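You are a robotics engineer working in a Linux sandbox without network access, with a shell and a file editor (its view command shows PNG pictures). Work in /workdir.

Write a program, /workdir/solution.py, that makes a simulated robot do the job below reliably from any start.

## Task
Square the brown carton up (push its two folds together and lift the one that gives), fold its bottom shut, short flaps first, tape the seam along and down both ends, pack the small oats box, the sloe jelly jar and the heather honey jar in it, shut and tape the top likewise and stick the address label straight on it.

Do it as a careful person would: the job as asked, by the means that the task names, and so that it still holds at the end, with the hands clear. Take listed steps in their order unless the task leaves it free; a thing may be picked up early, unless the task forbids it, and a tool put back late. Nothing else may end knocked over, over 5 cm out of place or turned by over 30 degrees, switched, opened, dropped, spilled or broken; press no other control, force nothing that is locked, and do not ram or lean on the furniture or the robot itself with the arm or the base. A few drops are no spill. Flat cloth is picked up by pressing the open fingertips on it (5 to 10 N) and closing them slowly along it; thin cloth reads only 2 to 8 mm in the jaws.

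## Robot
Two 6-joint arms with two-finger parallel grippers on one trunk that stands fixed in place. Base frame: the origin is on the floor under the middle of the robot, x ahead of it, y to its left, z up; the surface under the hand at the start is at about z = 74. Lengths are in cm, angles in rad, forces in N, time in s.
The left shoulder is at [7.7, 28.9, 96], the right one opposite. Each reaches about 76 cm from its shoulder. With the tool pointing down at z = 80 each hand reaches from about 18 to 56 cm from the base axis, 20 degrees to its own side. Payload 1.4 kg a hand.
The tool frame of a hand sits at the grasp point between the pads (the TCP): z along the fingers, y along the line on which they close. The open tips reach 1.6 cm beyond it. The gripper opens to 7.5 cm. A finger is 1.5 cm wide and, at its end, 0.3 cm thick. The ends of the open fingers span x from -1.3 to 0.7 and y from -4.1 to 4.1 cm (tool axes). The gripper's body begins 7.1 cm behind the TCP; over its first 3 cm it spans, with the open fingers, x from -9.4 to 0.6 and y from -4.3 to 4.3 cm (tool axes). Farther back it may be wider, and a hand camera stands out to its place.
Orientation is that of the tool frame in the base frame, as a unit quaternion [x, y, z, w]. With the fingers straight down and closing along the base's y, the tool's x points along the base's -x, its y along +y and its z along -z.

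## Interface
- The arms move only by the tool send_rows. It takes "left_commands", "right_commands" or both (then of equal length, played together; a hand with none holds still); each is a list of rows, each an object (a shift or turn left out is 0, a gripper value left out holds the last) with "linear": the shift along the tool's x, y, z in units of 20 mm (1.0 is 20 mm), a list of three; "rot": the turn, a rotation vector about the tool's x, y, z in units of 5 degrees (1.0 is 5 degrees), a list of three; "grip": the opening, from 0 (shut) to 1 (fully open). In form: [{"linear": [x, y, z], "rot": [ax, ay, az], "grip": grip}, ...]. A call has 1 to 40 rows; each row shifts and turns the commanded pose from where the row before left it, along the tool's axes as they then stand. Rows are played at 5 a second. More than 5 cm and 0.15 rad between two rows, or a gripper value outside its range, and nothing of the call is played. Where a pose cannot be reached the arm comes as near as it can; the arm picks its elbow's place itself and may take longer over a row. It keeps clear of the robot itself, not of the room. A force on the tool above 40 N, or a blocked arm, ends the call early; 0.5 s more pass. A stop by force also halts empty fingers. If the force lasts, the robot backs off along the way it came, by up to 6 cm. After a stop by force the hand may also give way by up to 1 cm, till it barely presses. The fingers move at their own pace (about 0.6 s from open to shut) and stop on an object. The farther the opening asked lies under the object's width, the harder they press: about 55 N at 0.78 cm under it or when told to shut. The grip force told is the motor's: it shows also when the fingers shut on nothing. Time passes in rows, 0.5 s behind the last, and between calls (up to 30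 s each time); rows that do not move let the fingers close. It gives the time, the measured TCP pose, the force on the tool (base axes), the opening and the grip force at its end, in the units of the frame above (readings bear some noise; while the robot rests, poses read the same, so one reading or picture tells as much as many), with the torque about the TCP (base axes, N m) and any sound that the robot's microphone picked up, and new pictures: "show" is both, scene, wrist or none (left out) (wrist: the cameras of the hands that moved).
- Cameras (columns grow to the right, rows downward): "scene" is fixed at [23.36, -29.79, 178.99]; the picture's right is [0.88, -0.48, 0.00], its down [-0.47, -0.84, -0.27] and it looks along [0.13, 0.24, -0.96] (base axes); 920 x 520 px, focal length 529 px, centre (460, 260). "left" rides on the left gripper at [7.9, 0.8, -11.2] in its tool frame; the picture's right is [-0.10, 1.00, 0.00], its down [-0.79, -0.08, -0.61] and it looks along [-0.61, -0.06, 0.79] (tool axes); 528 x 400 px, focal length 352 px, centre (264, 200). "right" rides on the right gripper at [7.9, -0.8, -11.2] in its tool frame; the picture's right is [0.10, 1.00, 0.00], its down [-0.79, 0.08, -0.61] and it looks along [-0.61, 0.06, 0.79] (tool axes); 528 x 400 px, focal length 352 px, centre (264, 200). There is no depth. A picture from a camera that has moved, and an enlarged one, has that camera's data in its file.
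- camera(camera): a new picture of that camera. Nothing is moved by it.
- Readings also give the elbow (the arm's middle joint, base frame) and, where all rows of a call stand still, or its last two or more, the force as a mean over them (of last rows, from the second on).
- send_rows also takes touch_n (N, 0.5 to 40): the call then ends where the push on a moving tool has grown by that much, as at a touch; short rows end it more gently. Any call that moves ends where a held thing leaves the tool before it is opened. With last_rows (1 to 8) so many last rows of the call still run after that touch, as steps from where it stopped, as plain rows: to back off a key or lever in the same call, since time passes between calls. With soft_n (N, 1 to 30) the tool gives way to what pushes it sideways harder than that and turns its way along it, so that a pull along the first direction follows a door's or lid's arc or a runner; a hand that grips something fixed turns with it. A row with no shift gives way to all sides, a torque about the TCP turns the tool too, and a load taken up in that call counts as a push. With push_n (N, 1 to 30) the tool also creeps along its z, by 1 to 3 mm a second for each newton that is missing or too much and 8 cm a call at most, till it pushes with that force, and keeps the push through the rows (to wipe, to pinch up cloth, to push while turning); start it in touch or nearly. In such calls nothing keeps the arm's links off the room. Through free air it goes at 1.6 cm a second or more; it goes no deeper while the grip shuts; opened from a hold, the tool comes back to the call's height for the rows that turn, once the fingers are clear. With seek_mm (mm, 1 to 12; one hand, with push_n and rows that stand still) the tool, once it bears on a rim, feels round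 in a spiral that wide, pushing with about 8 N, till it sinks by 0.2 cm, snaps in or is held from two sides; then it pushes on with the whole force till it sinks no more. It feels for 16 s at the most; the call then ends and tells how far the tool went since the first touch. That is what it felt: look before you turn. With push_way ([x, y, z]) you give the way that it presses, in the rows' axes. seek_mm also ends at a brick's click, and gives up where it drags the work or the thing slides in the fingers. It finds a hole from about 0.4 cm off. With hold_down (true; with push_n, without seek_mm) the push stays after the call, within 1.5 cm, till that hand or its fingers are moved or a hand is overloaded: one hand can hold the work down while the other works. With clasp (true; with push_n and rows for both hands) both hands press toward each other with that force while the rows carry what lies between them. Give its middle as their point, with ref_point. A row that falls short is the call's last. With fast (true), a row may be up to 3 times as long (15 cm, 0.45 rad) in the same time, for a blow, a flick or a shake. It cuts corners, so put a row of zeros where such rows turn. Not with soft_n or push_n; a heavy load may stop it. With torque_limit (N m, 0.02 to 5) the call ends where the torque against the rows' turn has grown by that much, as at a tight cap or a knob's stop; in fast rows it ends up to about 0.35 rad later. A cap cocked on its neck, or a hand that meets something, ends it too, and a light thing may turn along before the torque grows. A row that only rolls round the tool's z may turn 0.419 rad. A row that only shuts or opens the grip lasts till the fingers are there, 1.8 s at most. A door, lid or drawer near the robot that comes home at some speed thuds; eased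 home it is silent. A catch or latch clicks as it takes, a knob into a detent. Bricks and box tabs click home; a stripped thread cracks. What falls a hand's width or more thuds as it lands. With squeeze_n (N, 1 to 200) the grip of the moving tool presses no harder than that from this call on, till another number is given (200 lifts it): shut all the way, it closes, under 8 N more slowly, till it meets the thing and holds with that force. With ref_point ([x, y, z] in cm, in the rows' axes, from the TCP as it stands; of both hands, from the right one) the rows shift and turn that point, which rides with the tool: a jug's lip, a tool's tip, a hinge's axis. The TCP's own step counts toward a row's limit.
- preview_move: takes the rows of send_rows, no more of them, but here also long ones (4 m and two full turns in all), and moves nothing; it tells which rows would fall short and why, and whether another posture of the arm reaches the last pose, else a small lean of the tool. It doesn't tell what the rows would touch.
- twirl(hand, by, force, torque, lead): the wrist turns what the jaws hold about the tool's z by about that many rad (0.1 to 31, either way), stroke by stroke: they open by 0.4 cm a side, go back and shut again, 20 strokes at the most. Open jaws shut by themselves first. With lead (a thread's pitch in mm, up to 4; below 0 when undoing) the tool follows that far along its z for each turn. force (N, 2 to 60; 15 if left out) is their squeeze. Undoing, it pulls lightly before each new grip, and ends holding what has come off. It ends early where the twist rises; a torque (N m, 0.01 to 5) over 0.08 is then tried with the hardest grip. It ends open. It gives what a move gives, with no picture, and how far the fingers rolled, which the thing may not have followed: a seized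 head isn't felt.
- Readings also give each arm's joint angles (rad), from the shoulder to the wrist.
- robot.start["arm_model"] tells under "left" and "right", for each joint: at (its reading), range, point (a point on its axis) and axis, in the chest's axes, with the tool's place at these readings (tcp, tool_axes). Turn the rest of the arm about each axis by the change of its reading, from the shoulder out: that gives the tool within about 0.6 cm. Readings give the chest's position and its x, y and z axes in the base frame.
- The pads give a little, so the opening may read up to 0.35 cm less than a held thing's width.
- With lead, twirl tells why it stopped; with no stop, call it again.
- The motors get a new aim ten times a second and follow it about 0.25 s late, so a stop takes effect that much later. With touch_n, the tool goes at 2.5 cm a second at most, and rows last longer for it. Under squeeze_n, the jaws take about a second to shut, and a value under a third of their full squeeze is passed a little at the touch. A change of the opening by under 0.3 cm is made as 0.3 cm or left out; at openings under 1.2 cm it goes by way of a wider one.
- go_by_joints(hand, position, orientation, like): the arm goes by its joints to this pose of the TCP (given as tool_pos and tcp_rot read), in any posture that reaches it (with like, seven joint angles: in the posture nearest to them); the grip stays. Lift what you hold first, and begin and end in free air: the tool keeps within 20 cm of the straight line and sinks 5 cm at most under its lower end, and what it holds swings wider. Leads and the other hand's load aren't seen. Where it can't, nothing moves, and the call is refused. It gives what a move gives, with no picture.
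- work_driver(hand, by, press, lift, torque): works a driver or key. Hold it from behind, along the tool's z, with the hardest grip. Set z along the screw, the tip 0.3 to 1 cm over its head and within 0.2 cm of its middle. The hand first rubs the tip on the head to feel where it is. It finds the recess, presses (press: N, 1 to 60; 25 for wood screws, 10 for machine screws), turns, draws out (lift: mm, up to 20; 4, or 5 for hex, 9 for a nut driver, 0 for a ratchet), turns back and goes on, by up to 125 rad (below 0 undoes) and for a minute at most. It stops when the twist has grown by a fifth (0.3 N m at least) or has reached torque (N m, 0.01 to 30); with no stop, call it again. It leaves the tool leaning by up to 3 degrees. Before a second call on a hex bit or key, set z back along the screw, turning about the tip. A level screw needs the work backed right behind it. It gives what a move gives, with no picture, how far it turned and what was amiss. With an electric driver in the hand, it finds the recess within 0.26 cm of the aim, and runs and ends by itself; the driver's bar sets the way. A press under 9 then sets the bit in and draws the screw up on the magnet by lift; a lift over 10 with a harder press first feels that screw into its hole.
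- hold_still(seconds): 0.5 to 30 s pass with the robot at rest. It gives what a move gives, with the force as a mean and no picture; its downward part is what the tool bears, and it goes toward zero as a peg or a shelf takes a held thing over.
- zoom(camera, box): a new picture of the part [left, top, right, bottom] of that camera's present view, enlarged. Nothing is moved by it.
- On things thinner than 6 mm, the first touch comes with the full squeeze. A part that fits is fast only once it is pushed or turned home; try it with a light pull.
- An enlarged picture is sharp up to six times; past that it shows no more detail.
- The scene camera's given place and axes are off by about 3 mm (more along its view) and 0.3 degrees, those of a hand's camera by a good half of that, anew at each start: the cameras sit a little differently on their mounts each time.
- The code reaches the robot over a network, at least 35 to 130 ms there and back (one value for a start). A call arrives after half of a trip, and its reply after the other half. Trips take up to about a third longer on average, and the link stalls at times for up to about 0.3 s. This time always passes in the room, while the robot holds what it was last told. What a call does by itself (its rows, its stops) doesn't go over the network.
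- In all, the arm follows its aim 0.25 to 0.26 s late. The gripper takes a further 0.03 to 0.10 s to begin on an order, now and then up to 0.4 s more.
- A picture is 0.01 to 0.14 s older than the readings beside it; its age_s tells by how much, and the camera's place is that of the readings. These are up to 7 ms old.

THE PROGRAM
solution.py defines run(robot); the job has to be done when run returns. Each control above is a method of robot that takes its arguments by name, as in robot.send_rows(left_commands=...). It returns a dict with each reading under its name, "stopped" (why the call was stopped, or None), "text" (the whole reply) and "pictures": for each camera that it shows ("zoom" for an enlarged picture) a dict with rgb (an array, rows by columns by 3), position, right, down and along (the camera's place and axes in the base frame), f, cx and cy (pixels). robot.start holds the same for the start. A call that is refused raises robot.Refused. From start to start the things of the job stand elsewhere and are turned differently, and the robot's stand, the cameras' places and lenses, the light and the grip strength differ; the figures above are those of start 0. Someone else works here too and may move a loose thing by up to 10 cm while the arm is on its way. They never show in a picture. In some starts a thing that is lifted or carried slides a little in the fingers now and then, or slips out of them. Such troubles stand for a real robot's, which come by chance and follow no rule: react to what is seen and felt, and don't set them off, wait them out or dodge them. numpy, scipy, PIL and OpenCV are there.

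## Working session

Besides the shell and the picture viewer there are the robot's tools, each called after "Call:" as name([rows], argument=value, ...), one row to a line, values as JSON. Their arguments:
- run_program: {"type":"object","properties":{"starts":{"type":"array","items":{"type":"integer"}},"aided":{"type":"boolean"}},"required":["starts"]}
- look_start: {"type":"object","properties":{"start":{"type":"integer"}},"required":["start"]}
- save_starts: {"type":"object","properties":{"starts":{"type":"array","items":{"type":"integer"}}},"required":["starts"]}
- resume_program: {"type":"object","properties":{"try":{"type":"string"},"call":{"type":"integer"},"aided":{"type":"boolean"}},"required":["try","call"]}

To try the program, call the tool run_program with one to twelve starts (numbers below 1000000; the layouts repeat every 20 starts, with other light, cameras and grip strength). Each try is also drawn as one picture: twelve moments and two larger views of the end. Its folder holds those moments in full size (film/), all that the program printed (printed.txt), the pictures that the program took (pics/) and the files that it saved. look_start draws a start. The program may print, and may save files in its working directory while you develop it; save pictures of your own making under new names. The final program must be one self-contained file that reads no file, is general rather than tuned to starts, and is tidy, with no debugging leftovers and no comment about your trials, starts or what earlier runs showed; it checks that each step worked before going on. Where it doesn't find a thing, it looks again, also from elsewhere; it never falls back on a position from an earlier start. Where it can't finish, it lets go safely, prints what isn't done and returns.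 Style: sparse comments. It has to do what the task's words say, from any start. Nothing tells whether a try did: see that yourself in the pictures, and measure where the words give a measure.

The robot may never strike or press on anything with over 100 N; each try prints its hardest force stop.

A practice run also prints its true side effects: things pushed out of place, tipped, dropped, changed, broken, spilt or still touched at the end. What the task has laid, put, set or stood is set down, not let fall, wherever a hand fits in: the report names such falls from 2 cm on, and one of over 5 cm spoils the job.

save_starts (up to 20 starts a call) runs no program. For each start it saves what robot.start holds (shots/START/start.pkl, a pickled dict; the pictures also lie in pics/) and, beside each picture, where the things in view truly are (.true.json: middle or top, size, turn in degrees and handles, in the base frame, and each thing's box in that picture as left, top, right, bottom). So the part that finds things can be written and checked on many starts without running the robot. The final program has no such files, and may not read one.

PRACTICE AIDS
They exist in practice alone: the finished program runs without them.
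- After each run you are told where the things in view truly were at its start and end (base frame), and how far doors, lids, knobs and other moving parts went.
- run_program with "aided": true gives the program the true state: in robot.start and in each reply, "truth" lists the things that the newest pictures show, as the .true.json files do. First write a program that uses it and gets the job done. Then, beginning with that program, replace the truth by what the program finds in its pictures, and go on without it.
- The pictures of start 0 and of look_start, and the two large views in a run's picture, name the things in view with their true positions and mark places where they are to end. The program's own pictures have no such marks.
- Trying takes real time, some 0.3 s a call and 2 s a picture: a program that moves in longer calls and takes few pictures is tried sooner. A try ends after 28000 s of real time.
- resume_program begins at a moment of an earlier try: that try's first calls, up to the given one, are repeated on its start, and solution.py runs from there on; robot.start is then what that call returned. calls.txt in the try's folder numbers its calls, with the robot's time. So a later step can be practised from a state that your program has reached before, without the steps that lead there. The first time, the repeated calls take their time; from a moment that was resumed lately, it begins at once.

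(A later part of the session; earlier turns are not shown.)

```bash
cd /workdir/dev; cat s_carry.py s_job.py s_main.py
```

```text
# ---------------------------------------------------------------- carrying things

GOODS = {"oats": vec(9, 5, 3.6), "sloe": vec(5.2, 5.2, 6.2), "honey": vec(5.2, 5.2, 6.2)}
ROLLER, WHEEL, WEIGHT = vec(22.9, -3.35, 2.9), 1.25, vec(11, 1, 2.9)
GRIP = pose((4.5, 0, 2.0), axes(vec(math.sin(rad(18)), 0, -math.cos(rad(18))), x=X))
GUN = vec((-4.5, 0, 2.9, 1.7), (-1.5, 0, 2.9, 1.7), (12.8, 2.6, 2.9, 3.0),
          *[(12.8 + 3.3 * math.cos(a), 2.6 + 3.3 * math.sin(a), w, 2.1) for a in np.radians(np.arange(0, 360, 45)) for w in (1.7, 4.1)],
          *[(u, v, w, 1.3) for u, v in ((23.2, -3.35), (20.5, -1.5), (18, -2.5)) for w in (1.2, 4.6)])
OATS, POT = vec(*[(x, y, 1.8, 2.0) for x in (-2.9, 0, 2.9) for y in (-0.8, 0.8)]), vec((0, 0, 2.2, 2.7), (0, 0, 4.0, 2.7))
# The balls that a thing fills, its width in the jaws, the squeeze, its weight and where that acts.
LOADS = {"oats": (OATS, 5.0, 15, 1.5, 1.8 * Z), "sloe": (POT, 4.9, 25, 1.5, 3 * Z), "honey": (POT, 4.9, 25, 1.5, 3 * Z), "gun": (GUN, 2.4, 200, 5.0, WEIGHT)}


def holding(name, tilt, roll=0):
    """The tool's pose in the frame of one of the goods."""
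    return tip((0, 0, GOODS[name][2] - 2.3), turn(X, rad(roll)) @ turn(Y, rad(tilt)) @ DOWN, vec(-0.5, 0, 1.4))


def turns_of(name):
    return [pose(R=turn(Z, rad(k))) for k in {"oats": (0, 180), "gun": (0,)}.get(name, range(0, 360, 15))]


class Carrier(Folder):
    def grasp(self, hand, name, x, holds, blocks):
        """Of (cost, hold) pairs, the best for the thing at x: its room, its turn about the thing and the hold."""
        variants = []
        for (cost, hold), spin in itertools.product(holds, turns_of(name)):
            T = on_table(x) @ spin @ hold
            tried = sum(gap(T, F)[0] < 2.5 and gap(T, F)[1] < 0.2 for F in self.missed)
            variants.append((cost + abs(solve(hand, T)[0][5]) / 4 + tried, [T, backed(T, 3.5, 1.5)], spin, hold))
        room, (_, _, spin, hold) = pick(hand, variants, blocks, opening=OPENING if name in GOODS else 6.0)
        return room, spin, hold

    def bear(self, hand, name, hold):
        cloud, _, _, weight, centre = LOADS[name]
        self.held[hand] = name, hold
        self.load[hand], self.weight[hand] = np.column_stack([apply(inv(hold), cloud[:, :3]), cloud[:, 3]]), [(weight * Z, apply(inv(hold), centre))]

    def unload(self, hand):
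        self.held[hand], self.load[hand], self.weight[hand] = None, (), ()

    def take(self, hand, name, holds, true_hold=None):
        """Picks a thing up. A `true_hold` is what the shutting jaws turn it to."""
        _, width, squeeze, _, _ = LOADS[name]
        for _ in range(4):
            before = self.places[name]
            room, spin, hold = self.grasp(hand, name, before, holds, self.around(name) + self.carton.blocks())
            print('   take', name, round(room, 1))  #D
            self.travel(**{hand: ease(hand, backed(on_table(before) @ spin @ hold, 4, 3))}, grips={hand: OPENING})
            self.find(name, hand)
            x = self.places[name]
            x[2] = before[2] + (wrap(x[2] - before[2], math.pi if name == "oats" else 2 * math.pi) if len(turns_of(name)) < 3 else 0)
            if math.dist(x[:2], before[:2]) < 2 and abs(x[2] - before[2]) < 0.2:
                break
        else:
            raise Amiss(f"the {name} does not lie still")
        T = on_table(x) @ spin @ hold
        self.go(hand, ease(hand, backed(T, 3.5, 1.5)), speed=10)
        self.settle(hand, ease(hand, backed(T, 3.5, 1.5)), tries=1)
        self.go(hand, pose(T[:3, 3] - backed(T, 3.2, 1.3)[:3, 3]) @ self.aim[hand], speed=8)
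        self.missed.append(T)
        if self.miss(hand, T)[2] < -2:
            raise Amiss(f"the hand does not get down to the {name}")
        self.settle(hand, T)
        self.jaws(hand, 0, squeeze_n=squeeze)
        show(self, 'gripped', (hand,))  #D
        if abs(self.width(hand) - width) > 0.8:
            raise Amiss(f"the {name} is not in the jaws")
        self.taken, self.missed = self.at(hand), []
        self.bear(hand, name, hold if true_hold is None else true_hold)
        del self.things[name], self.places[name]
        self.go(hand, [self.bearing(hand, T), self.bearing(hand, ease(hand, backed(T, 0, 5)))], speed=8)

    def check_hold(self, hand):
        """Sees how the thing sits in the jaws now. Tells how far it has slid, or None if that is unclear."""
        name, hold = self.held[hand]
        layer, parts = LOOKS[name][:2]
        views, tool = [self.view(hand)], self.at(hand)
        guesses = [(0, (1.3, 0.25, 0.8, 0.025, 0.08, 0.025))]
        if name == "gun":
            layer, parts = "brown", HANDLE + disc((12.8, 2.6, 2.9), 10.7, 4.8) + slab(ROLLER, (2.4, 2.4, 4.8))
            views += self.views_of(apply(tool @ inv(hold), ROLLER), 36, [OTHER[hand]])
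            guesses = [(0, (1.3, 0.25, 0.8, 0.025, 0.12, 0.025))] + [(far, (3, 1, 2, 0.2, 0.3, 0.2)) for far in (5, 9)]
        slid = lambda x: pose(x[:3], Rotation.from_rotvec(x[3:]).as_matrix()) @ inv(hold)
        for far, spread in guesses:
            x, _, share = fit(views, lambda x: [(tool @ slid(x) @ frame, size) for frame, size in parts], np.r_[far * hold[0, :3], 0, 0, 0],
                              spread, layer, (4, 4, 3, 2, 1.2, 0.7, 0.4) if far else (2.5, 2, 1.2, 0.7, 0.4))
            print('   in hand', name, x[:3], np.degrees(x[3:]).round(1), round(share, 2))  #D
            if share > 0.25:
                self.bear(hand, name, inv(slid(x)))
                return np.linalg.norm(x[:3])
        return None

    def put(self, hand, x):
        """Sets what the hand holds down on the table."""
        name, hold = self.held[hand]
        self.travel(**{hand: ease(hand, backed(on_table(x) @ hold, 0, 7))})
        self.check_hold(hand)
        T = ease(hand, on_table(x) @ self.held[hand][1])
        self.go(hand, self.bearing(hand, backed(T, 0, 1.5)), speed=7)
        self.settle(hand, backed(T, 0, 1.5), tries=1)
        self.shift(hand, -1.8 * Z, speed=4)
        self.go(hand, backed(T, 0, -0.3), speed=4)
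        self.jaws(hand, min(OPENING, self.width(hand) + 3))
        self.unload(hand)
        self.note(name, vec(*x))
        self.go(hand, ease(hand, backed(T, 4, 3)), speed=10)
        self.find(name, hand)


# ---------------------------------------------------------------- the job

def half_turned(carton):
    across = lambda flaps: {name: flaps[ACROSS[name]] for name in HINGE}
    return Carton(carton.T @ pose(R=turn(Z, math.pi)), carton.angle, across(carton.flaps), across(carton.lower))


class Job(Labeller):
    def attempt(self, step, *given, tries=8):
        """Does a step till it tells that it has worked."""
        for self.round in range(tries):
            print(f'== {step.__name__} {given} t{self.last["time"]:.0f}')  #D
            try:
                if step(*given):
                    return
                reason = "it did not work"
            except Amiss as error:
                reason = str(error)
                print('   AMISS', reason[:100])  #D
                self.recover()
        raise Failed(reason)

    def recover(self):
        """Frees the hands and takes them back, to see how things stand."""
        for _ in range(3):
            try:
                for hand in SIDE:
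                    if self.held[hand] and self.width(hand) < LOADS[self.held[hand][0]][1] - 1:
                        name, hold = self.held[hand]
                        lost = self.at(hand) @ inv(hold)
                        self.unload(hand)
                        self.note(name, vec(*lost[:2, 3], azimuth(lost[:3, 0])))
                free = [h for h in SIDE if not self.held[h] and not (h == "left" and self.sticky)]
                if free:
                    self.play({h: [self.at(h)] * 2 for h in free}, {h: min(OPENING, self.width(h) + 1.5) for h in free})
                self.rise(5)
                for hand in SIDE:
                    if self.held[hand]:
                        self.put(hand, self.homes[self.held[hand][0]])
                return self.park("right") if self.sticky else self.park()
            except Amiss:
                continue

    def prepare(self):
        self.look(bend=0.01)
        for name in GOODS if self.round else ():
            self.find(name, "left")
        x = max(35, self.edge + 8.5)
        self.bench, self.dock = self.site(38, -13), self.site(x, -9 + (x - 35))
        print('   sites', self.bench, self.dock, self.edge, self.end)  #D
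        return self.make_room(self.flat_spot(self.fixed()))

    def open_up(self):
        self.look(shear=0.1, bend=0.02)
        for effort in (1.1, 1.6):
            place = self.carton.angle < 0.35 and self.flat_spot(self.around(), effort)
            if place and place is not self.carton:
                self.drag(place)
        if self.carton.angle < 0.35:
            self.push_open(NOTCHES[self.round % len(NOTCHES)])
        return self.carton.angle > 0.35

    def raise_tube(self):
        before = self.look(shear=0.15, bend=0.05)
        if before.u[2] < 0.9:
            self.stand_up(standing(self.bench, FACING, STILTS, before.angle))
            self.look(shear=0.15)
        return self.carton.u[2] > 0.9

    def square(self):
        self.look(shear=0.15)
        self.slack = 0.15
        self.shear(standing(self.bench, FACING, STILTS))
        self.park()
        return abs(self.look(shear=0.15).angle - math.pi / 2) < 0.15

    def look_at_flaps(self, hands=SIDE, **choices):
        """Looks which of these angles the flaps are nearest to."""
        return self.look(*(self.carton.but(**dict(zip(choices, np.radians(angles)))) for angles in itertools.product(*choices.values())), hands=hands, bend=0.25)

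    def align(self, astray):
        """Takes the carton back to the bench if it is astray or askew."""
        if self.round < 5 and (astray or abs(wrap(azimuth(self.carton.a) - FACING)) > SLIGHT):
            self.swing_to(FACING, self.bench)
            self.park()
            self.look()

    def shut_short(self):
        """On the bottom one hand holds the light carton while the other folds; the goods weigh it down for the top."""
        if self.round == 0:
            self.upright, self.caught = ["right", "left"], bool(self.packed)
        c = self.look_at_flaps(**{h: (deg(self.carton.flaps[h]), 30, 60) for h in self.upright if self.round})
        leans = [deg(c.flaps[name]) for name in LONG_FLAPS]
        if not self.packed:
            self.align(math.dist(c.o[:2], self.bench) > 6)
        if self.caught or max(leans) > 10 or sum(leans) > 5:
            self.spread()
            self.caught = False
            self.look()
        if self.carton.angle < rad(83) and max(self.carton.flaps[h] for h in SIDE) < rad(25) and not self.packed:
            self.square()
        for hands in [["left", "right"]] if self.packed else [[h] for h in self.upright]:
            done = self.rake({h: 112 if self.packed and h == "right" else 165 for h in hands}, None if self.packed else OTHER[hands[0]])
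            self.upright, self.caught = [h for h in self.upright if h not in done], done != hands
            self.park()
            if self.caught:
                return False
            self.look(bend=0.2)
        return True

    def shut_long(self):
        """Long flaps that have been down once spring up only half way, and need no more than pressing."""
        creased, self.creased = self.round > 0 and self.creased, False
        if self.round:
            self.look_at_flaps(**dict.fromkeys(LONG_FLAPS, (50, 90) if creased else (12, 50, 90)))
        self.align(self.carton.o[0] < 34.5 or math.dist(self.carton.o[:2], self.bench) > 7.5)
        if min(self.carton.flaps[name] for name in LONG_FLAPS) < rad(43) and not creased:
            self.fold_long(deep=bool(self.packed) or self.carton.flaps["right"] < rad(84))
            self.lift_off("left")
            self.hold_shut()
            self.lift_off("right")
        else:
            self.hold_shut()
        self.park("right")
        self.look(hands=["right"], bend=0.02)
        if self.round < 2 and any(self.stands_up(name) for name in LONG_FLAPS):
            raise Amiss("a long flap is not down")
        self.slack, self.creased = 0.03, True
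        return self.tape()

    def tape(self):
        self.take_gun()
        self.stroke()
        self.put_gun()
        self.park("right", facing=self.carton.a)
        self.look(bend=0.05)
        return self.taped()

    def swing_to(self, yaw, place):
        """Turns the carton on the table, stroke by stroke; where it has strayed, it is first shifted back."""
        left, astray = wrap(yaw - azimuth(self.carton.a) - 0.5) + 0.5, False
        for _ in range(10):
            if abs(left) < 0.15 and math.dist(self.carton.o[:2], place) < 4:
                return
            before = azimuth(self.carton.a)
            astray = math.dist(self.carton.o[:2], place) > 3.5 and abs(left) > SLIGHT and not astray
            self.spin(place, 0 if astray else left / max(1, math.ceil(abs(left) / 1.15)))
            left -= wrap(azimuth(self.carton.a) - before)
        raise Amiss("the carton does not turn")

    def turn_round(self):
        self.look(bend=0.05)
        self.swing_to(FACING + math.pi, self.bench)
        self.carton = half_turned(self.carton)
        return True

    def tape_other_end(self):
        self.park()
        self.look(bend=0.05)
        self.hold_shut()
        return self.tape()

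    def lay_over(self):
        if self.look(bend=0.02).u[2] > 0.5:
            self.tumble(self.bench)
            self.look(bend=0.02)
        c = self.carton
        if c.u[2] < 0.5:
            self.carton = Carton(lying(c.o, azimuth(c.a), math.pi / 2).T, lower=c.flaps)
        return c.u[2] < 0.5

    def set_upright(self):
        if self.look(bend=0.05).u[2] < 0.5:
            self.tumble(self.dock)
            self.look(bend=0.05)
        return self.carton.u[2] > 0.5

    def widen(self):
        self.look()
        self.flare()
        self.carton = self.carton.but(left=-0.45, right=-0.45)
        self.park()
        seen = self.look(bend=0.25)
        self.carton = seen.but(front=0, back=0, left=-0.45, right=-0.45)
        return max(seen.flaps[h] for h in SIDE) < -0.1

    def pack(self, name):
        self.stow(name)
        self.packed.append(name)
        return True

    def label(self):
        if not (self.sticky or self.stuck):
            self.park()
            self.look(bend=0.01)
            self.take_label()
        if not self.stuck:
            self.lay_label()
        self.press_label()
        x = self.label_on_top()
        if x is None or abs(x[2]) > 0.2:
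            raise Failed("it does not lie straight on the top")
        return True

    def look_round(self):
        self.survey()
        self.homes, self.packed = dict(self.places), []
        return True

    def steps(self):
        end = lambda which: [(f"fold the {which}'s short flaps", self.shut_short), (f"fold and tape the {which}'s long flaps", self.shut_long),
                             ("turn the carton round", self.turn_round), (f"tape the {which} down its other end", self.tape_other_end)]
        return [("find the things", self.look_round), ("make room", self.prepare), ("open the carton", self.open_up), ("stand it up", self.raise_tube),
                ("square it", self.square), *end("bottom"), ("lay it on its side", self.lay_over), ("stand it on its bottom", self.set_upright),
                ("bend its flaps out", self.widen), *[(f"pack the {name}", self.pack, name) for name in GOODS], *end("top"), ("stick the label on", self.label)]


def run(robot):
    job = Job(robot)
    steps = job.steps()
    for k, (what, *step) in enumerate(steps):
        try:
            job.attempt(*step)
        except (Failed, robot.Refused) as error:
            print(f"Could not {what}: {error}.")
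            print("Not done:", "; ".join(step[0] for step in steps[k:]))
            return job.recover()
    print("Done.")
```

```bash
cd /workdir/dev; cat see.py s_look.py
```

```text
# ---------------------------------------------------------------- seeing

def ramp(value, low, high):
    return np.clip((value - low) / (high - low), 0, 1)


def pixels(pic, step=1):
    v, u = np.mgrid[0:pic["rgb"].shape[0]:step, 0:pic["rgb"].shape[1]:step]
    return np.stack([u, v], -1) + 0.5


def table_top(pic):
    """Log colours of the pixels where the table must be."""
    uv = pixels(pic, 3)
    x, y, _ = np.moveaxis(on_level(pic, uv, TABLE), -1, 0)
    log = np.log(cv2.blur(pic["rgb"].astype(np.float32), (5, 5))[::3, ::3] + 1)
    return log[(x > 30) & (x < 78) & (y > -70) & (y < 35) & (ray(pic, uv)[..., 2] < 0) & (log[..., 1] > 4.1) & (log[..., 1] < 5.3)]


def table_colour(pics):
    log = np.vstack([table_top(pic) for pic in pics])
    warm = log[:, 0] - log[:, 2]
    return np.median(log[warm < np.percentile(warm, 20) + 0.1], 0)


def corners(frame, size):
    return apply(frame, vec(*itertools.product((-0.5, 0.5), repeat=3)) * size)


class View:
    """A picture with its colours measured against the table's, and how far each pixel sees before the robot hides it."""

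    def __init__(self, pic, grey, hiding):
        self.pic, self.eye = pic, pic["position"]
        top = table_top(pic) - grey
        plain = top[np.ptp(top, axis=1) < 0.1, 1]
        grey = grey + (np.median(plain) if len(plain) > 1500 else 0)
        log = np.log(cv2.GaussianBlur(pic["rgb"].astype(np.float32), (0, 0), 0.8) / np.exp(grey).astype(np.float32) + 0.05)
        light, red, yellow = log[..., 1], log[..., 0] - log[..., 1], log[..., 1] - log[..., 2]
        self.light, self.warm, self.brown = light, red + yellow, ramp(red + yellow, 0.12, 0.55)
        self.scarlet = ramp(red - 0.6 * yellow, 0.3, 0.7)
        self.gold = ramp(yellow - 1.5 * red, 0.05, 0.3) * ramp(light, -0.1, 0.15) * ramp(yellow, 0.15, 0.35)
        self.white = ramp(light, 0.2, 0.45) * ramp(red + yellow, 0.4, 0.2)
        seam = np.ones((2 * max(2, round(pic["f"] / 300)) + 1,) * 2, np.uint8)
        self.packet = cv2.morphologyEx(np.maximum(self.white, ramp(-red - yellow, 0.35, 0.7)), cv2.MORPH_CLOSE, seam)
        self.rim = np.maximum(self.white, self.brown)
        self.cover = np.full(light.shape, 999, np.float32)
        depths = (hiding[:, :3] - self.eye) @ pic["along"]
        for (*centre, r), depth in sorted(zip(hiding.tolist(), depths), key=lambda ball: -ball[1]):
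            if depth > r + 1:
                wide = pic["f"] * r * np.linalg.norm(centre - self.eye) / depth ** 2
                cv2.circle(self.cover, project(pic, centre).astype(int).tolist(), int(wide + 1), float(depth - r), -1)

    def hide(self, parts, grow=1.0, ahead=3):
        for frame, size in parts:
            points = corners(frame, size + 2 * grow)
            depth = ((points - self.eye) @ self.pic["along"]).min()
            if depth > 2:
                mask = cv2.fillConvexPoly(np.zeros(self.cover.shape, np.uint8), cv2.convexHull(project(self.pic, points).astype(np.int32)), 1)
                self.cover[(mask > 0) & (self.cover > depth - ahead)] = depth - ahead

    def read(self, layer, uv):
        return map_coordinates(getattr(self, layer), [uv[..., 1] - 0.5, uv[..., 0] - 0.5], order=1, mode="nearest")

    def clear(self, uv, depth, border=3):
        """Whether these pixels are in the picture and show what lies at that depth."""
        within = np.clip(uv, border, vec(*self.cover.shape[::-1]) - border)
        return (within == uv).all(-1) & (depth > 4) & (self.cover[within[..., 1].astype(int), within[..., 0].astype(int)] > depth)

    def cast(self, uv, frames, sizes):
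        """Depth of the first box behind each pixel, and which it is (-1: none)."""
        d = ray(self.pic, uv) @ frames[:, :3, :3] + 1e-9
        o = np.einsum("nj,njk->nk", self.eye - frames[:, :3, 3], frames[:, :3, :3])[:, None]
        middle, half = -o / d, sizes[:, None] / 2 / np.abs(d)
        near, far = (middle - half).max(-1), (middle + half).min(-1)
        depth = np.where((near < far) & (near > 0), near, np.inf)
        return depth.min(0), np.where(np.isfinite(depth.min(0)), depth.argmin(0), -1)

    def outline(self, frames, sizes):
        """Places on the boxes' common outline: box, place on it, pixel, outward normal and pixels to a cm."""
        box, local, way = [], [], []
        for i, size in enumerate(sizes):
            for k in np.flatnonzero(size > 1):
                for signs in itertools.product((-0.5, 0.5), repeat=2):
                    for s in (np.arange(n := int(size[k] / 1.2)) + 0.5) / n - 0.5:
                        box.append(i), local.append((*signs[:k], s, *signs[k:]) * size), way.append(frames[i, :3, k])
        box, local = np.array(box), np.array(local)
        p = placed(frames[box], local)
        depth = np.maximum((p - self.eye) @ self.pic["along"], 1)
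        uv, scale = project(self.pic, p), self.pic["f"] / depth
        normal = (project(self.pic, p + 0.1 * np.array(way)) - uv) @ vec((0, 1), (-1, 0))
        length = np.linalg.norm(normal, axis=1)
        normal /= length[:, None] + 1e-9
        empty = lambda cm, keep: self.cast((uv + cm * scale[:, None] * normal)[keep], frames, sizes)[1] < 0
        keep = np.flatnonzero((length > 0.03 * scale) & self.clear(uv, depth))
        one, other = empty(0.03, keep), empty(-0.03, keep)
        normal[keep[other]] *= -1
        keep = keep[one != other]
        keep = keep[empty(0.6, keep)]
        keep = keep[~empty(-0.5, keep)]
        return box[keep], local[keep], uv[keep], normal[keep], scale[keep]

    def steps(self, layer, uv, normal, scale, reach):
        """How far out, in cm, the layer steps down best, and by how much."""
        cm = np.linspace(-reach - 0.5, reach + 0.5, 61)
        along = uv[:, None] + (scale[:, None] * cm)[..., None] * normal[:, None]
        n = max(2, round(0.45 / (cm[1] - cm[0])))
        taper = np.arange(n, 0, -1) / (n * (n + 1) / 2)
        fall = correlate1d(self.read(layer, along), np.r_[taper[::-1], 0, -taper], axis=1, mode="nearest")
        best = (fall - 0.3 * (cm / (reach + 0.5)) ** 2).argmax(1).clip(1, 59)
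        a, b, c = (fall[np.arange(len(uv)), best + k] for k in (-1, 0, 1))
        return cm[best] + (cm[1] - cm[0]) * np.clip((c - a) / (2 * np.maximum(2 * b - a - c, 1e-3)), -1, 1), b


def placed(frames, local):
    return np.einsum("nij,nj->ni", frames[:, :3, :3], local) + frames[:, :3, 3]


def boxes(parts):
    return tuple(np.array(column) for column in zip(*parts))


def fit(views, shape, start, spread, layer, reaches=(3, 2, 1.2, 0.7, 0.4), expected=None, warp=None):
    """Moves the boxes that shape(x) gives onto the outlines in the views; warp(x, view) is what a view has amiss.
    Gives x, how uncertain it is and the share of the outline that was met."""
    x, expected, prior = np.array(start, float), start if expected is None else expected, np.diag(1 / np.square(spread))
    for reach in reaches:
        xs = np.vstack([x, x + 1e-3 * np.eye(len(x))])
        shapes = [boxes(shape(one)) for one in xs]
        J, miss, strength = [], [], []
        for view in views:
            frames, *nudged = [warp(one, view) @ F if warp else F for one, (F, _) in zip(xs, shapes)]
            box, local, uv, normal, scale = view.outline(frames, shapes[0][1])
            off, fall = view.steps(layer, uv, normal, scale, reach)
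            J.append(np.column_stack([((project(view.pic, placed(F[box], local)) - uv) * normal).sum(1) / scale / 1e-3 for F in nudged]))
            miss.append(off), strength.append(ramp(fall, 0.15, 0.5))
        J, miss, strength = np.vstack(J), np.concatenate(miss), np.concatenate(strength)
        step = np.zeros(len(x))
        for width in reach * vec(1, 0.6, 0.4, 0.3):
            weight = strength / (1 + ((miss - J @ step) / width) ** 2) ** 2 / (0.25 + reach / 3) ** 2
            doubt = np.linalg.inv(J.T @ (weight[:, None] * J) + prior)
            step = doubt @ (J.T @ (weight * miss) + prior @ (expected - x))
        x += step
    return x, np.sqrt(np.diag(doubt)), (strength * (np.abs(miss - J @ step) < 0.25)).sum() / (len(miss) + 3)


def chart(views, layer, xs, ys, z):
    """The layer as seen from above at this height, and where it is known."""
    points = np.stack([*np.meshgrid(xs, ys, indexing="ij"), np.full((len(xs), len(ys)), z)], -1)
    total, weight = np.zeros((2, len(xs), len(ys)))
    for view in views:
        uv, depth = np.nan_to_num(project(view.pic, points)), (points - view.eye) @ view.pic["along"]
        trust = view.clear(uv, depth) * np.minimum(view.pic["f"] / np.maximum(depth, 1), 10) * (view.eye[2] - z) / np.linalg.norm(points - view.eye, axis=-1)
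        total, weight = total + trust * view.read(layer, uv), weight + trust
    return (total / (weight + 1e-6)).astype(np.float32), (weight > 0).astype(np.float32)


def footprint(parts, yaw, cell, n):
    mask = np.zeros((2 * n + 1,) * 2, np.uint8)
    for part in parts:
        drawn = (corners(*part) @ turn(Z, yaw).T)[:, 1::-1] / cell + n
        cv2.fillConvexPoly(mask, cv2.convexHull(np.round(16 * drawn).astype(np.int32)), 1, shift=4)
    return mask


def search(views, layer, parts, area, yaws, blind=()):
    """By how much the level parts stand out from what is round them (but for `blind`), at their best places and turns."""
    points = np.vstack([corners(*part) for part in parts])
    radius = np.linalg.norm(points[:, :2], axis=1).max()
    cell, ring = (0.5, 1.5) if radius < 18 else (1.0, 2.0)
    n = int((radius + ring) / cell) + 1
    xs, ys = (np.arange(low - n * cell, high + n * cell, cell) for low, high in area)
    seen, known = chart(views, layer, xs, ys, TABLE + points[:, 2].mean())
    mean = lambda mask, least: np.divide(*(np.maximum(cv2.filter2D(a, -1, mask / mask.sum()), b) for a, b in ((seen, 0), (known, least))))
    scores = []
    for yaw in np.radians(yaws):
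        inside = footprint(parts, yaw, cell, n)
        away = cv2.distanceTransform(1 - inside, cv2.DIST_L2, 3) * cell
        scores.append((mean(inside, 0.7) - mean((away > cell) & (away <= cell + ring) & (footprint(blind, yaw, cell, n) == 0), 0.3))[n:-n, n:-n])
    score, turns = np.max(scores, 0), np.argmax(scores, 0)
    for _ in range(3):
        i, j = np.unravel_index(score.argmax(), score.shape)
        yield score[i, j], vec(xs[n + i], ys[n + j], rad(yaws[turns[i, j]]))
        score[max(0, i - n // 2):i + n // 2, max(0, j - n // 2):j + n // 2] = -1


def disc(centre, across, height):
    return [(pose(centre, turn(Z, rad(a))), vec(across, 0.27 * across, height)) for a in range(0, 180, 30)]


def on_table(x):
    return pose((x[0], x[1], TABLE), turn(Z, x[2]))


def lay(x, parts):
    return [(on_table(x) @ frame, size) for frame, size in parts]


def slab(centre, size):
    return [(pose(centre), vec(*size))]


def table_edge(views, axis, outward):
    """Where the table's pale rim begins along these places on an axis, or None."""
    spans = [np.arange(36, 70, 1.0), np.arange(-65, 30, 1.0)]
    spans[axis] = outward
    seen, known = (np.moveaxis(a, axis, 0) for a in chart(views, "rim", *spans, TABLE))
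    both = known[4:] * known[:-4]
    share = ((seen[4:] - seen[:-4]).clip(0) * both).sum(1) / np.maximum(both.sum(1), 15)
    return spans[axis][4 + np.argmax(share > 0.3)] if share.max() > 0.3 else None


# The layer that shows a thing, its parts in that layer, the turns to try, and the room that it takes.
SHEET = pose(R=turn(Y, rad(20))) @ pose((0, 0, 14.1))
HANDLE = slab((0.6, 0.2, 2.9), (12.4, 2.4, 2.4))
JAR = slab((0, 0, 3.1), (5.2, 5.2, 6.2))
LOOKS = {
    "leaflet": ("white", slab((3, 0, 0), (6, 42, 0.1)), range(-40, 41, 5), [(SHEET @ pose(X), vec(2, 42, 28.2))] + slab((12, 0, 5), (14, 42, 10))),
    "label": ("white", slab((0, 0, 7.5), (11.4, 7.6, 0.02)), range(-90, 90, 6),
              slab((2.6, 0, 3.7), (11.8, 12, 7.4)) + slab((0, 0, 7.5), (11.4, 7.6, 0.2))),
    "gun": ("scarlet", HANDLE + disc((13, 2.8, 5.5), 7.4, 0.1), range(0, 360, 6),
            HANDLE + disc((13, 2.8, 2.9), 10.7, 5.8) + slab((20, -2, 2.9), (9, 6, 5.8))),
    "flat": ("brown", slab((7.5, 0, 0.45), (37.2, 25.0, 0.9)), range(-150, -29, 4), []),
    "sloe": ("scarlet", disc((0, 0, 5.7), 4.6, 1.0), [0], JAR),
    "honey": ("gold", disc((0, 0, 5.7), 4.6, 1.0), [0], JAR),
    "oats": ("packet", slab((0, 0, 1.8), (9, 5, 3.6)), range(0, 180, 10), slab((0, 0, 1.8), (9, 5, 3.6))),
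}
AREAS = {"leaflet": ((45, 90), (-70, 30)), "flat": ((16, 84), (-82, 42)), "gun": ((16, 72), (-82, 0)),
         **dict.fromkeys(("label", "sloe", "honey", "oats"), ((16, 77), (-25, 46)))}


def spot(views, name, near=None, least=0.1):
    """Place and turn of a thing on the table, or None. From close by only the gun's handle shows, and not which way it points."""
    layer, parts, yaws, _ = LOOKS[name]
    area, faint = AREAS[name] if near is None else [(c - 14, c + 14) for c in near[:2]], 0.35
    if name == "gun" and near is not None:
        yaws, faint = deg(near[2]) + np.arange(-60, 61, 6), 0.25
    outline, blind = ([(SHEET, vec(0.1, 42, 28.2))], slab((14, 0, 0), (20, 60, 1))) if name == "leaflet" else (parts, ())
    best = least, None
    spot.all = []  #D
    for score, x in search(views, layer, parts, area, yaws, blind):
        for start in (x, x + math.pi / 2 * Z) if name == "oats" else (x,):
            if score > max(faint, best[0]):
                x, doubt, share = fit(views, lambda x: lay(x, outline), start, (2, 2, 0.2 if len(yaws) > 1 else 1e-3), layer, (2, 2, 1.2, 0.7, 0.4))
                spot.all.append((round(score * share, 2), x))  #D
                if score * share > best[0] and (doubt < (0.5, 0.5, 0.11)).all():
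                    best = score * share, x
    spot.last = best[0]  #D
    return best[1]


# ---------------------------------------------------------------- looking about

UNSEEN = [block(pose((55, -20, TABLE)), (80, 150, 20)), block(pose((75, -20, TABLE)), (50, 150, 56))]
HOME = vec(0.56, 0.3, 1.5, 1.31, 1.56, 0.56)
SKEW_SPREAD = np.r_[np.radians([0.7, 1, 1.3, 2, 1.2, 4]), 0.6, 0.6, 0.5]


def carried(pic, T):
    return {**pic, "position": apply(T, pic["position"]), **{key: T[:3, :3] @ pic[key] for key in ("right", "down", "along")}}


def skewed(hand, p):
    """Joint offsets p[:6], with the foot moved so that the tool at home is off by p[6:]."""
    moved = chain(hand, HOME, np.r_[p[:6], 0, 0, 0])[0] - chain(hand, HOME, AS_READ)[0]
    return np.r_[p[:6], p[6:] - moved[:3, 3]]


def vantages(hand, target, distances, slopes):
    """Poses, with their joint readings, that have the target in the free part of the hand's picture."""
    eye, camera = mount(hand)
    for slope, around, roll in itertools.product(np.radians(slopes), *[np.radians(np.arange(0, 360, 20))] * 2):
        back = heading(around) * math.cos(slope) + Z * math.sin(slope)
        R = axes(-back, x=heading(roll)) @ turn(X, -0.27) @ camera.T
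        for distance in distances:
            T = tip(target + distance * back, R, eye)
            q, room = solve(hand, T)
            if room > 0.12 and q[0] > -1.2:
                yield T, q


def hidden(eye, points, cloud):
    """The share of the points that the balls hide from this eye."""
    rays, centres = points - eye, cloud[:, :3] - eye
    along = rays @ centres.T / np.linalg.norm(rays, axis=1)[:, None]
    return ((centres ** 2).sum(1) - along ** 2 < (cloud[:, 3] + 1.5) ** 2).any(1).mean()


def varied(carton, x):
    rise = SHORT * (math.sin(x[3]) - math.sin(carton.angle)) * carton.b[2]
    return Carton(pose(carton.o + vec(x[0], x[1], rise), turn(Z, x[2]) @ carton.T[:3, :3]), x[3], zip(HINGE, x[4:]), carton.lower)


def track(views, guess, loose=2.0, shear=0.03, bend=0.15):
    """The carton as the views show it, the share of its outline that was met and its doubt in cm."""
    start = vec(0, 0, 0, guess.angle, *guess.flaps.values())
    x, doubt, share = fit(views, lambda x: varied(guess, x).panels().values(), start, [loose, loose, loose / 15, shear] + [bend] * 4, "brown",
                          (1.5 * loose, loose, 1.2, 0.7, 0.4))
    return varied(guess, x), share, max(doubt[:4] * (1, 1, 11, 7))


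def hunt(views, guess, count=4):
    """The places and turns on the table at which the most of this carton would be brown in the views."""
    points = np.unique((guess.cloud()[:, :3] - guess.o).round(), axis=0)[::2]
    places, found = guess.o + vec(*itertools.product(*[np.arange(-24, 25, 2)] * 2, [0])), []
    for k in np.radians(np.arange(-84, 91, 12)):
        p, score = places[:, None] + points @ turn(Z, k).T, 0
        for view in views:
            uv = np.nan_to_num(project(view.pic, p))
            score += (view.clear(uv, (p - view.eye) @ view.pic["along"]) * (view.read("brown", uv) - 0.6)).mean(1)
        found.append((score.max(), guess.but(pose(places[score.argmax()], turn(Z, k) @ guess.T[:3, :3]))))
    return [carton for _, carton in sorted(found, key=lambda f: -f[0])[:count]]


class Seer(Mover):
    def __init__(self, robot):
        super().__init__(robot)
        self.grey, self.places, self.rim, self.maybe, self.missed, self.slack = {}, {}, [], [], [], 0.03
        self.scene = robot.start["pictures"]["scene"]

    def view(self, camera, box=None, pic=None):
        pic = pic or self.picture(camera, box)
        if camera not in self.grey:
            self.grey[camera] = table_colour([pic, self.robot.start["pictures"][camera]])
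        grown = lambda cloud, by: cloud + vec(0, 0, 0, by)
        hiding = np.vstack([grown(self.cloud(h)[:2 * len(FINGER)], 0.35) if h == camera else grown(self.cloud(h), 1.3) for h in SIDE])
        if camera in SIDE:
            pic = carried(pic, self.at(camera) @ inv(self.reading(camera)))
        view = View(pic, self.grey[camera], hiding)
        view.hide([BODY])
        view.hide(self.rim, 0, 99)
        view.hand = camera if camera in SIDE else None
        if view.hand:
            view.tool, view.q = self.at(camera), solve(camera, self.at(camera))[0]
            view.cover[300:] = 0
        return view

    def views_of(self, target, span, hands=SIDE):
        """An enlarged scene picture round the target, and one of each hand that has it before its camera."""
        views, size = [], vec(*self.scene["rgb"].shape[1::-1])
        middle = project(self.scene, target)
        half = size / size[1] * min(size[1], self.scene["f"] * span / ((target - self.scene["position"]) @ self.scene["along"])) / 2
        if (np.abs(middle - size / 2) < size / 2 + 10).all():
            middle = np.clip(middle, half, size - half)
            views.append(self.view("scene", [*(middle - half), *(middle + half)]))
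        for hand in hands:
            eye, camera = mount(hand)
            x, y, z = camera.T @ (apply(inv(self.at(hand)), target) - eye)
            if 8 < z < 60 and abs(x) < 0.75 * z + span / 8 and abs(y + 0.15 * z) < 0.42 * z + span / 8:
                views.append(self.view(hand))
        return views

    def vantage(self, hand, target, distances, price, other, slopes=(85, 70, 55, 42)):
        blocks = self.around() + (self.carton.blocks() if self.carton else [])
        variants = [(price(T, q), T) for T, q in vantages(hand, target, distances, slopes)]
        for _, T in sorted(variants, key=lambda v: v[0]):
            if margin(hand, T, blocks, self.width(hand), self.load[hand], other=other + vec(0, 0, 0, 3)) > 3:
                return T
        return self.at(hand)

    def watch(self, targets, distances, shown, hands=SIDE):
        """Takes the hands to where each sees its target and hides little of the `shown` points from the scene camera."""
        at = {h: self.at(h) for h in SIDE}
        for h in hands:
            here = solve(h, at[h])[0]
            price = lambda T, q: 4 * hidden(self.scene["position"], shown, balls(h, T)) + 0.25 * np.linalg.norm(q - here) - SIDE[h] * (T[1, 3] - targets[h][1]) / 60
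            at[h] = self.vantage(h, targets[h], distances, price, self.cloud(OTHER[h], at[OTHER[h]]))
        self.travel(**{h: at[h] for h in hands})

    def park(self, *hands, facing=None, clear=np.zeros((0, 4))):
        """Takes idle hands out of the way, to where they watch the carton, if need be from a given side."""
        carton, at = self.carton, {h: self.at(h) for h in SIDE}
        shown, work = carton.cloud()[::3, :3], np.array([[*carton.o[:2], TABLE + 20, 17]])
        for h in hands or SIDE:
            here = solve(h, at[h])[0]
            price = lambda T, q: (5 * hidden(self.scene["position"], shown, balls(h, T)) + 0.2 * np.linalg.norm(q - here) + 0.4 * abs(q[4] - 1.57)
                                  + max(0, 26 - SIDE[h] * (T[1, 3] - carton.o[1])) / 8 + max(0, 6 - between(balls(h, T), work)) / 2
                                  + (0 if facing is None else 8 * max(0, 0.7 - unit(apply(T, mount(h)[0]) - carton.o) @ facing)))
            at[h] = self.vantage(h, carton.o, (36, 44, 52), price, np.vstack([self.cloud(OTHER[h], at[OTHER[h]]), clear]), (62, 48, 35, 24))
        self.travel(**{h: at[h] for h in hands or SIDE})

    def glance(self, *guesses, loose=2.0, **spreads):
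        """The likeliest of these guesses at the carton, as seen from where the hands are; None if that is unclear."""
        guesses = guesses or [self.carton]
        self.views = self.views_of(guesses[0].o, 50)
        spreads = {"shear": self.slack, **spreads}
        found = [track(self.views, guess, loose, **spreads) for guess in guesses] if self.views else [(None, 0, 9)]
        carton, share, doubt = max(found, key=lambda f: f[1])
        self.report(carton, [f[1] for f in found], doubt)  #D
        return carton if share > 0.4 and doubt < 0.3 else None

    def look(self, *guesses, hands=SIDE, **spreads):
        """Finds the carton again, if need be from elsewhere and far from where it should be."""
        guesses = guesses or self.maybe or [self.carton]
        if guesses is self.maybe:
            spreads["loose"] = 3.0
        found = self.glance(*guesses, **spreads)
        self.carton = found or guesses[0]
        if not found and hands:
            self.park(*hands)
            found = self.glance(*guesses, **spreads)
        if not found:
            views = [self.view(camera) for camera in ("scene", *SIDE)]
            starts = [start for guess in guesses for start in hunt(views, guess)]
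            carton, share, doubt = max((track(views, start, **{**spreads, "loose": 3.0}) for start in starts), key=lambda f: f[1])
            print('   wide search', share, doubt)  #D
            found = self.glance(carton, **spreads) or (carton if share > 0.35 else None)
        if not found:
            raise Amiss("the carton is not where or as it should be")
        self.carton, self.maybe = found, []
        return found

    def approach(self, left=None, right=None, **how):
        """Travels to the carton, and makes sure that it still lies as it did."""
        self.travel(left, right, **how)
        before = self.carton
        seen = self.glance(loose=1.0, bend=0.05)
        if not seen and self.views and track(self.views, before, 0.3)[1] < 0.2:
            raise Amiss("the carton has been moved")
        if seen:
            self.carton = before.but(seen.T, seen.angle)
            if np.abs(self.carton.cloud() - before.cloud()).max() > 2.2:
                raise Amiss("the carton has been moved")

    def find(self, name, hand, near=None):
        """Looks for a thing where it was, and then everywhere. The hand's own camera has the last word."""
        layer, parts = LOOKS[name][:2]
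        near = self.places[name] if near is None else near
        target = vec(*near[:2], TABLE + 4)
        for k in range(4):
            if k:
                middle = target + 8 * heading(near[2]) * (name == "gun")
                self.watch({hand: middle}, (20 + 8 * k,), middle[None], [hand])
            views = self.views_of(target, 40, [hand]) if k < 2 else [self.view(camera) for camera in ("scene", *SIDE)]
            for view in views:
                view.hide([part for other, x in self.places.items() if other != name for part in lay(x, LOOKS[other][3])], 0)
                view.hide([part for part in self.carton.panels().values() if part[0][2, 3] > TABLE + 3], 0)
            x = spot(views, name, near if k < 2 else None) if views else None
            if x is not None:
                for own in [v for v in views if v.hand == hand and k == 0 and name != "label"]:
                    finer, doubt, share = fit([own], lambda x: lay(x, parts), x, (1, 1, 0.1), layer, (1.2, 0.7, 0.4))
                    x = finer if share > 0.4 else x
                self.report_thing(name, x, k)  #D
                return self.note(name, x)
        raise Failed(f"the {name} was not found again")

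    def note(self, name, x):
        self.places[name] = x
        self.things[name] = [block(frame, size, 2.4 if LOOKS[name][3] is JAR else 0) for frame, size in lay(x, LOOKS[name][3])]

    def calibrate(self, views, flat):
        """Looks at the flat carton from many postures, to learn how far the arms lie off their readings."""
        target, used = apply(on_table(flat), 7.5 * X), {h: [] for h in SIDE}
        for _ in range(5):
            at = {h: self.at(h) for h in SIDE}
            for h in SIDE:
                price = lambda T, q: 0.3 * np.linalg.norm(q - HOME) - min((np.linalg.norm((q - p) * (1.5, 1.5, 1.5, 1, 1, 0.6)) for p in used[h]), default=0)
                at[h] = self.vantage(h, target, (28, 36, 44), price, self.cloud(OTHER[h], at[OTHER[h]]))
                used[h].append(solve(h, at[h])[0])
            self.travel(**at)
            views += [self.view(h) for h in SIDE]
        self.watch({h: target for h in SIDE}, (40, 48), np.array([frame[:3, 3] for frame, _ in lying(flat, flat[2], 0).panels().values()]))
        views += self.views_of(target, 55)
        skew = lambda x, h: skewed(h, x[3:12] if h == "left" else x[12:])
        warp = lambda x, v: v.tool @ inv(chain(v.hand, v.q, skew(x, v.hand))[0]) if v.hand else np.eye(4)
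        x, doubt, share = fit(views, lambda x: lay(x, LOOKS["flat"][1]), np.r_[flat, np.zeros(18)], np.r_[1, 1, 0.1, SKEW_SPREAD, SKEW_SPREAD],
                              "brown", (6, 4, 3, 2, 1.2, 0.7, 0.4), warp=warp)
        print('   calibrated', share, np.degrees(x[3:9]).round(1), x[9:12], np.degrees(x[12:18]).round(1), x[18:])  #D
        for view in views:
            view.pic = carried(view.pic, inv(warp(x, view)))
            view.eye = view.pic["position"]
        aims = {h: as_read(h, self.aim[h]) for h in SIDE}
        SKEW.update({h: skew(x, h) for h in SIDE})
        self.aim = {h: as_true(h, aims[h]) for h in SIDE}
        return x[:3]

    def survey(self):
        self.things["unseen"] = UNSEEN
        table = vec(*itertools.product(range(25, 70, 8), range(-65, 30, 8), [TABLE]))
        rounds = [{"left": vec(x, left, TABLE), "right": vec(x, right, TABLE)} for x, left, right in ((42, 15, -60), (58, 5, -35), (30, 20, -55), (55, 25, -65))]
        views, flat = [], None
        for targets in rounds:
            self.watch(targets, (40, 48), table)
            views += [self.view(camera) for camera in ("scene", *SIDE)]
            flat = spot([v for v in views if not v.hand], "flat")
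            if flat is not None:
                break
        else:
            raise Failed("the flat carton was not found")
        flat = self.calibrate(views, flat)
        self.carton, fresh = lying(flat, flat[2], rad(2)), views
        for targets in rounds[1:] + [None]:
            for view in fresh:
                view.hide(lay(flat, LOOKS["flat"][1]) + [part for name, x in self.places.items() for part in lay(x, LOOKS[name][3])], 0.3)
            for name in ("leaflet", "label", "gun", *GOODS):
                x = None if name in self.places else spot(views, name, least=0.27 if targets and name in GOODS else 0.1)
                if x is not None:
                    self.note(name, x)
                    for view in views:
                        view.hide(lay(x, LOOKS[name][3]), 0.3)
            missing = [name for name in ("leaflet", "label", "gun", *GOODS) if name not in self.places]
            if not missing or not targets:
                break
            self.watch(targets, (32, 40), table)
            fresh = [self.view(camera) for camera in ("scene", *SIDE)]
            views = views + fresh
        if set(missing) - {"leaflet"}:
            raise Failed("not found: " + ", ".join(missing))
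        self.things["unseen"] = UNSEEN[1:] if missing else []
        near, left = table_edge(views, 0, np.arange(44, 11, -0.5)), table_edge(views, 1, np.arange(22, 60, 0.5))
        self.edge = near - 1.5 if near else 16.0
        self.rim = [(pose((self.edge + 0.7, y, TABLE - 2)), vec(3, 10, 4)) for y in range(-65, 40, 10)] if near else []
        self.end = left or max(self.places[name][1] for name in GOODS) + 3
```

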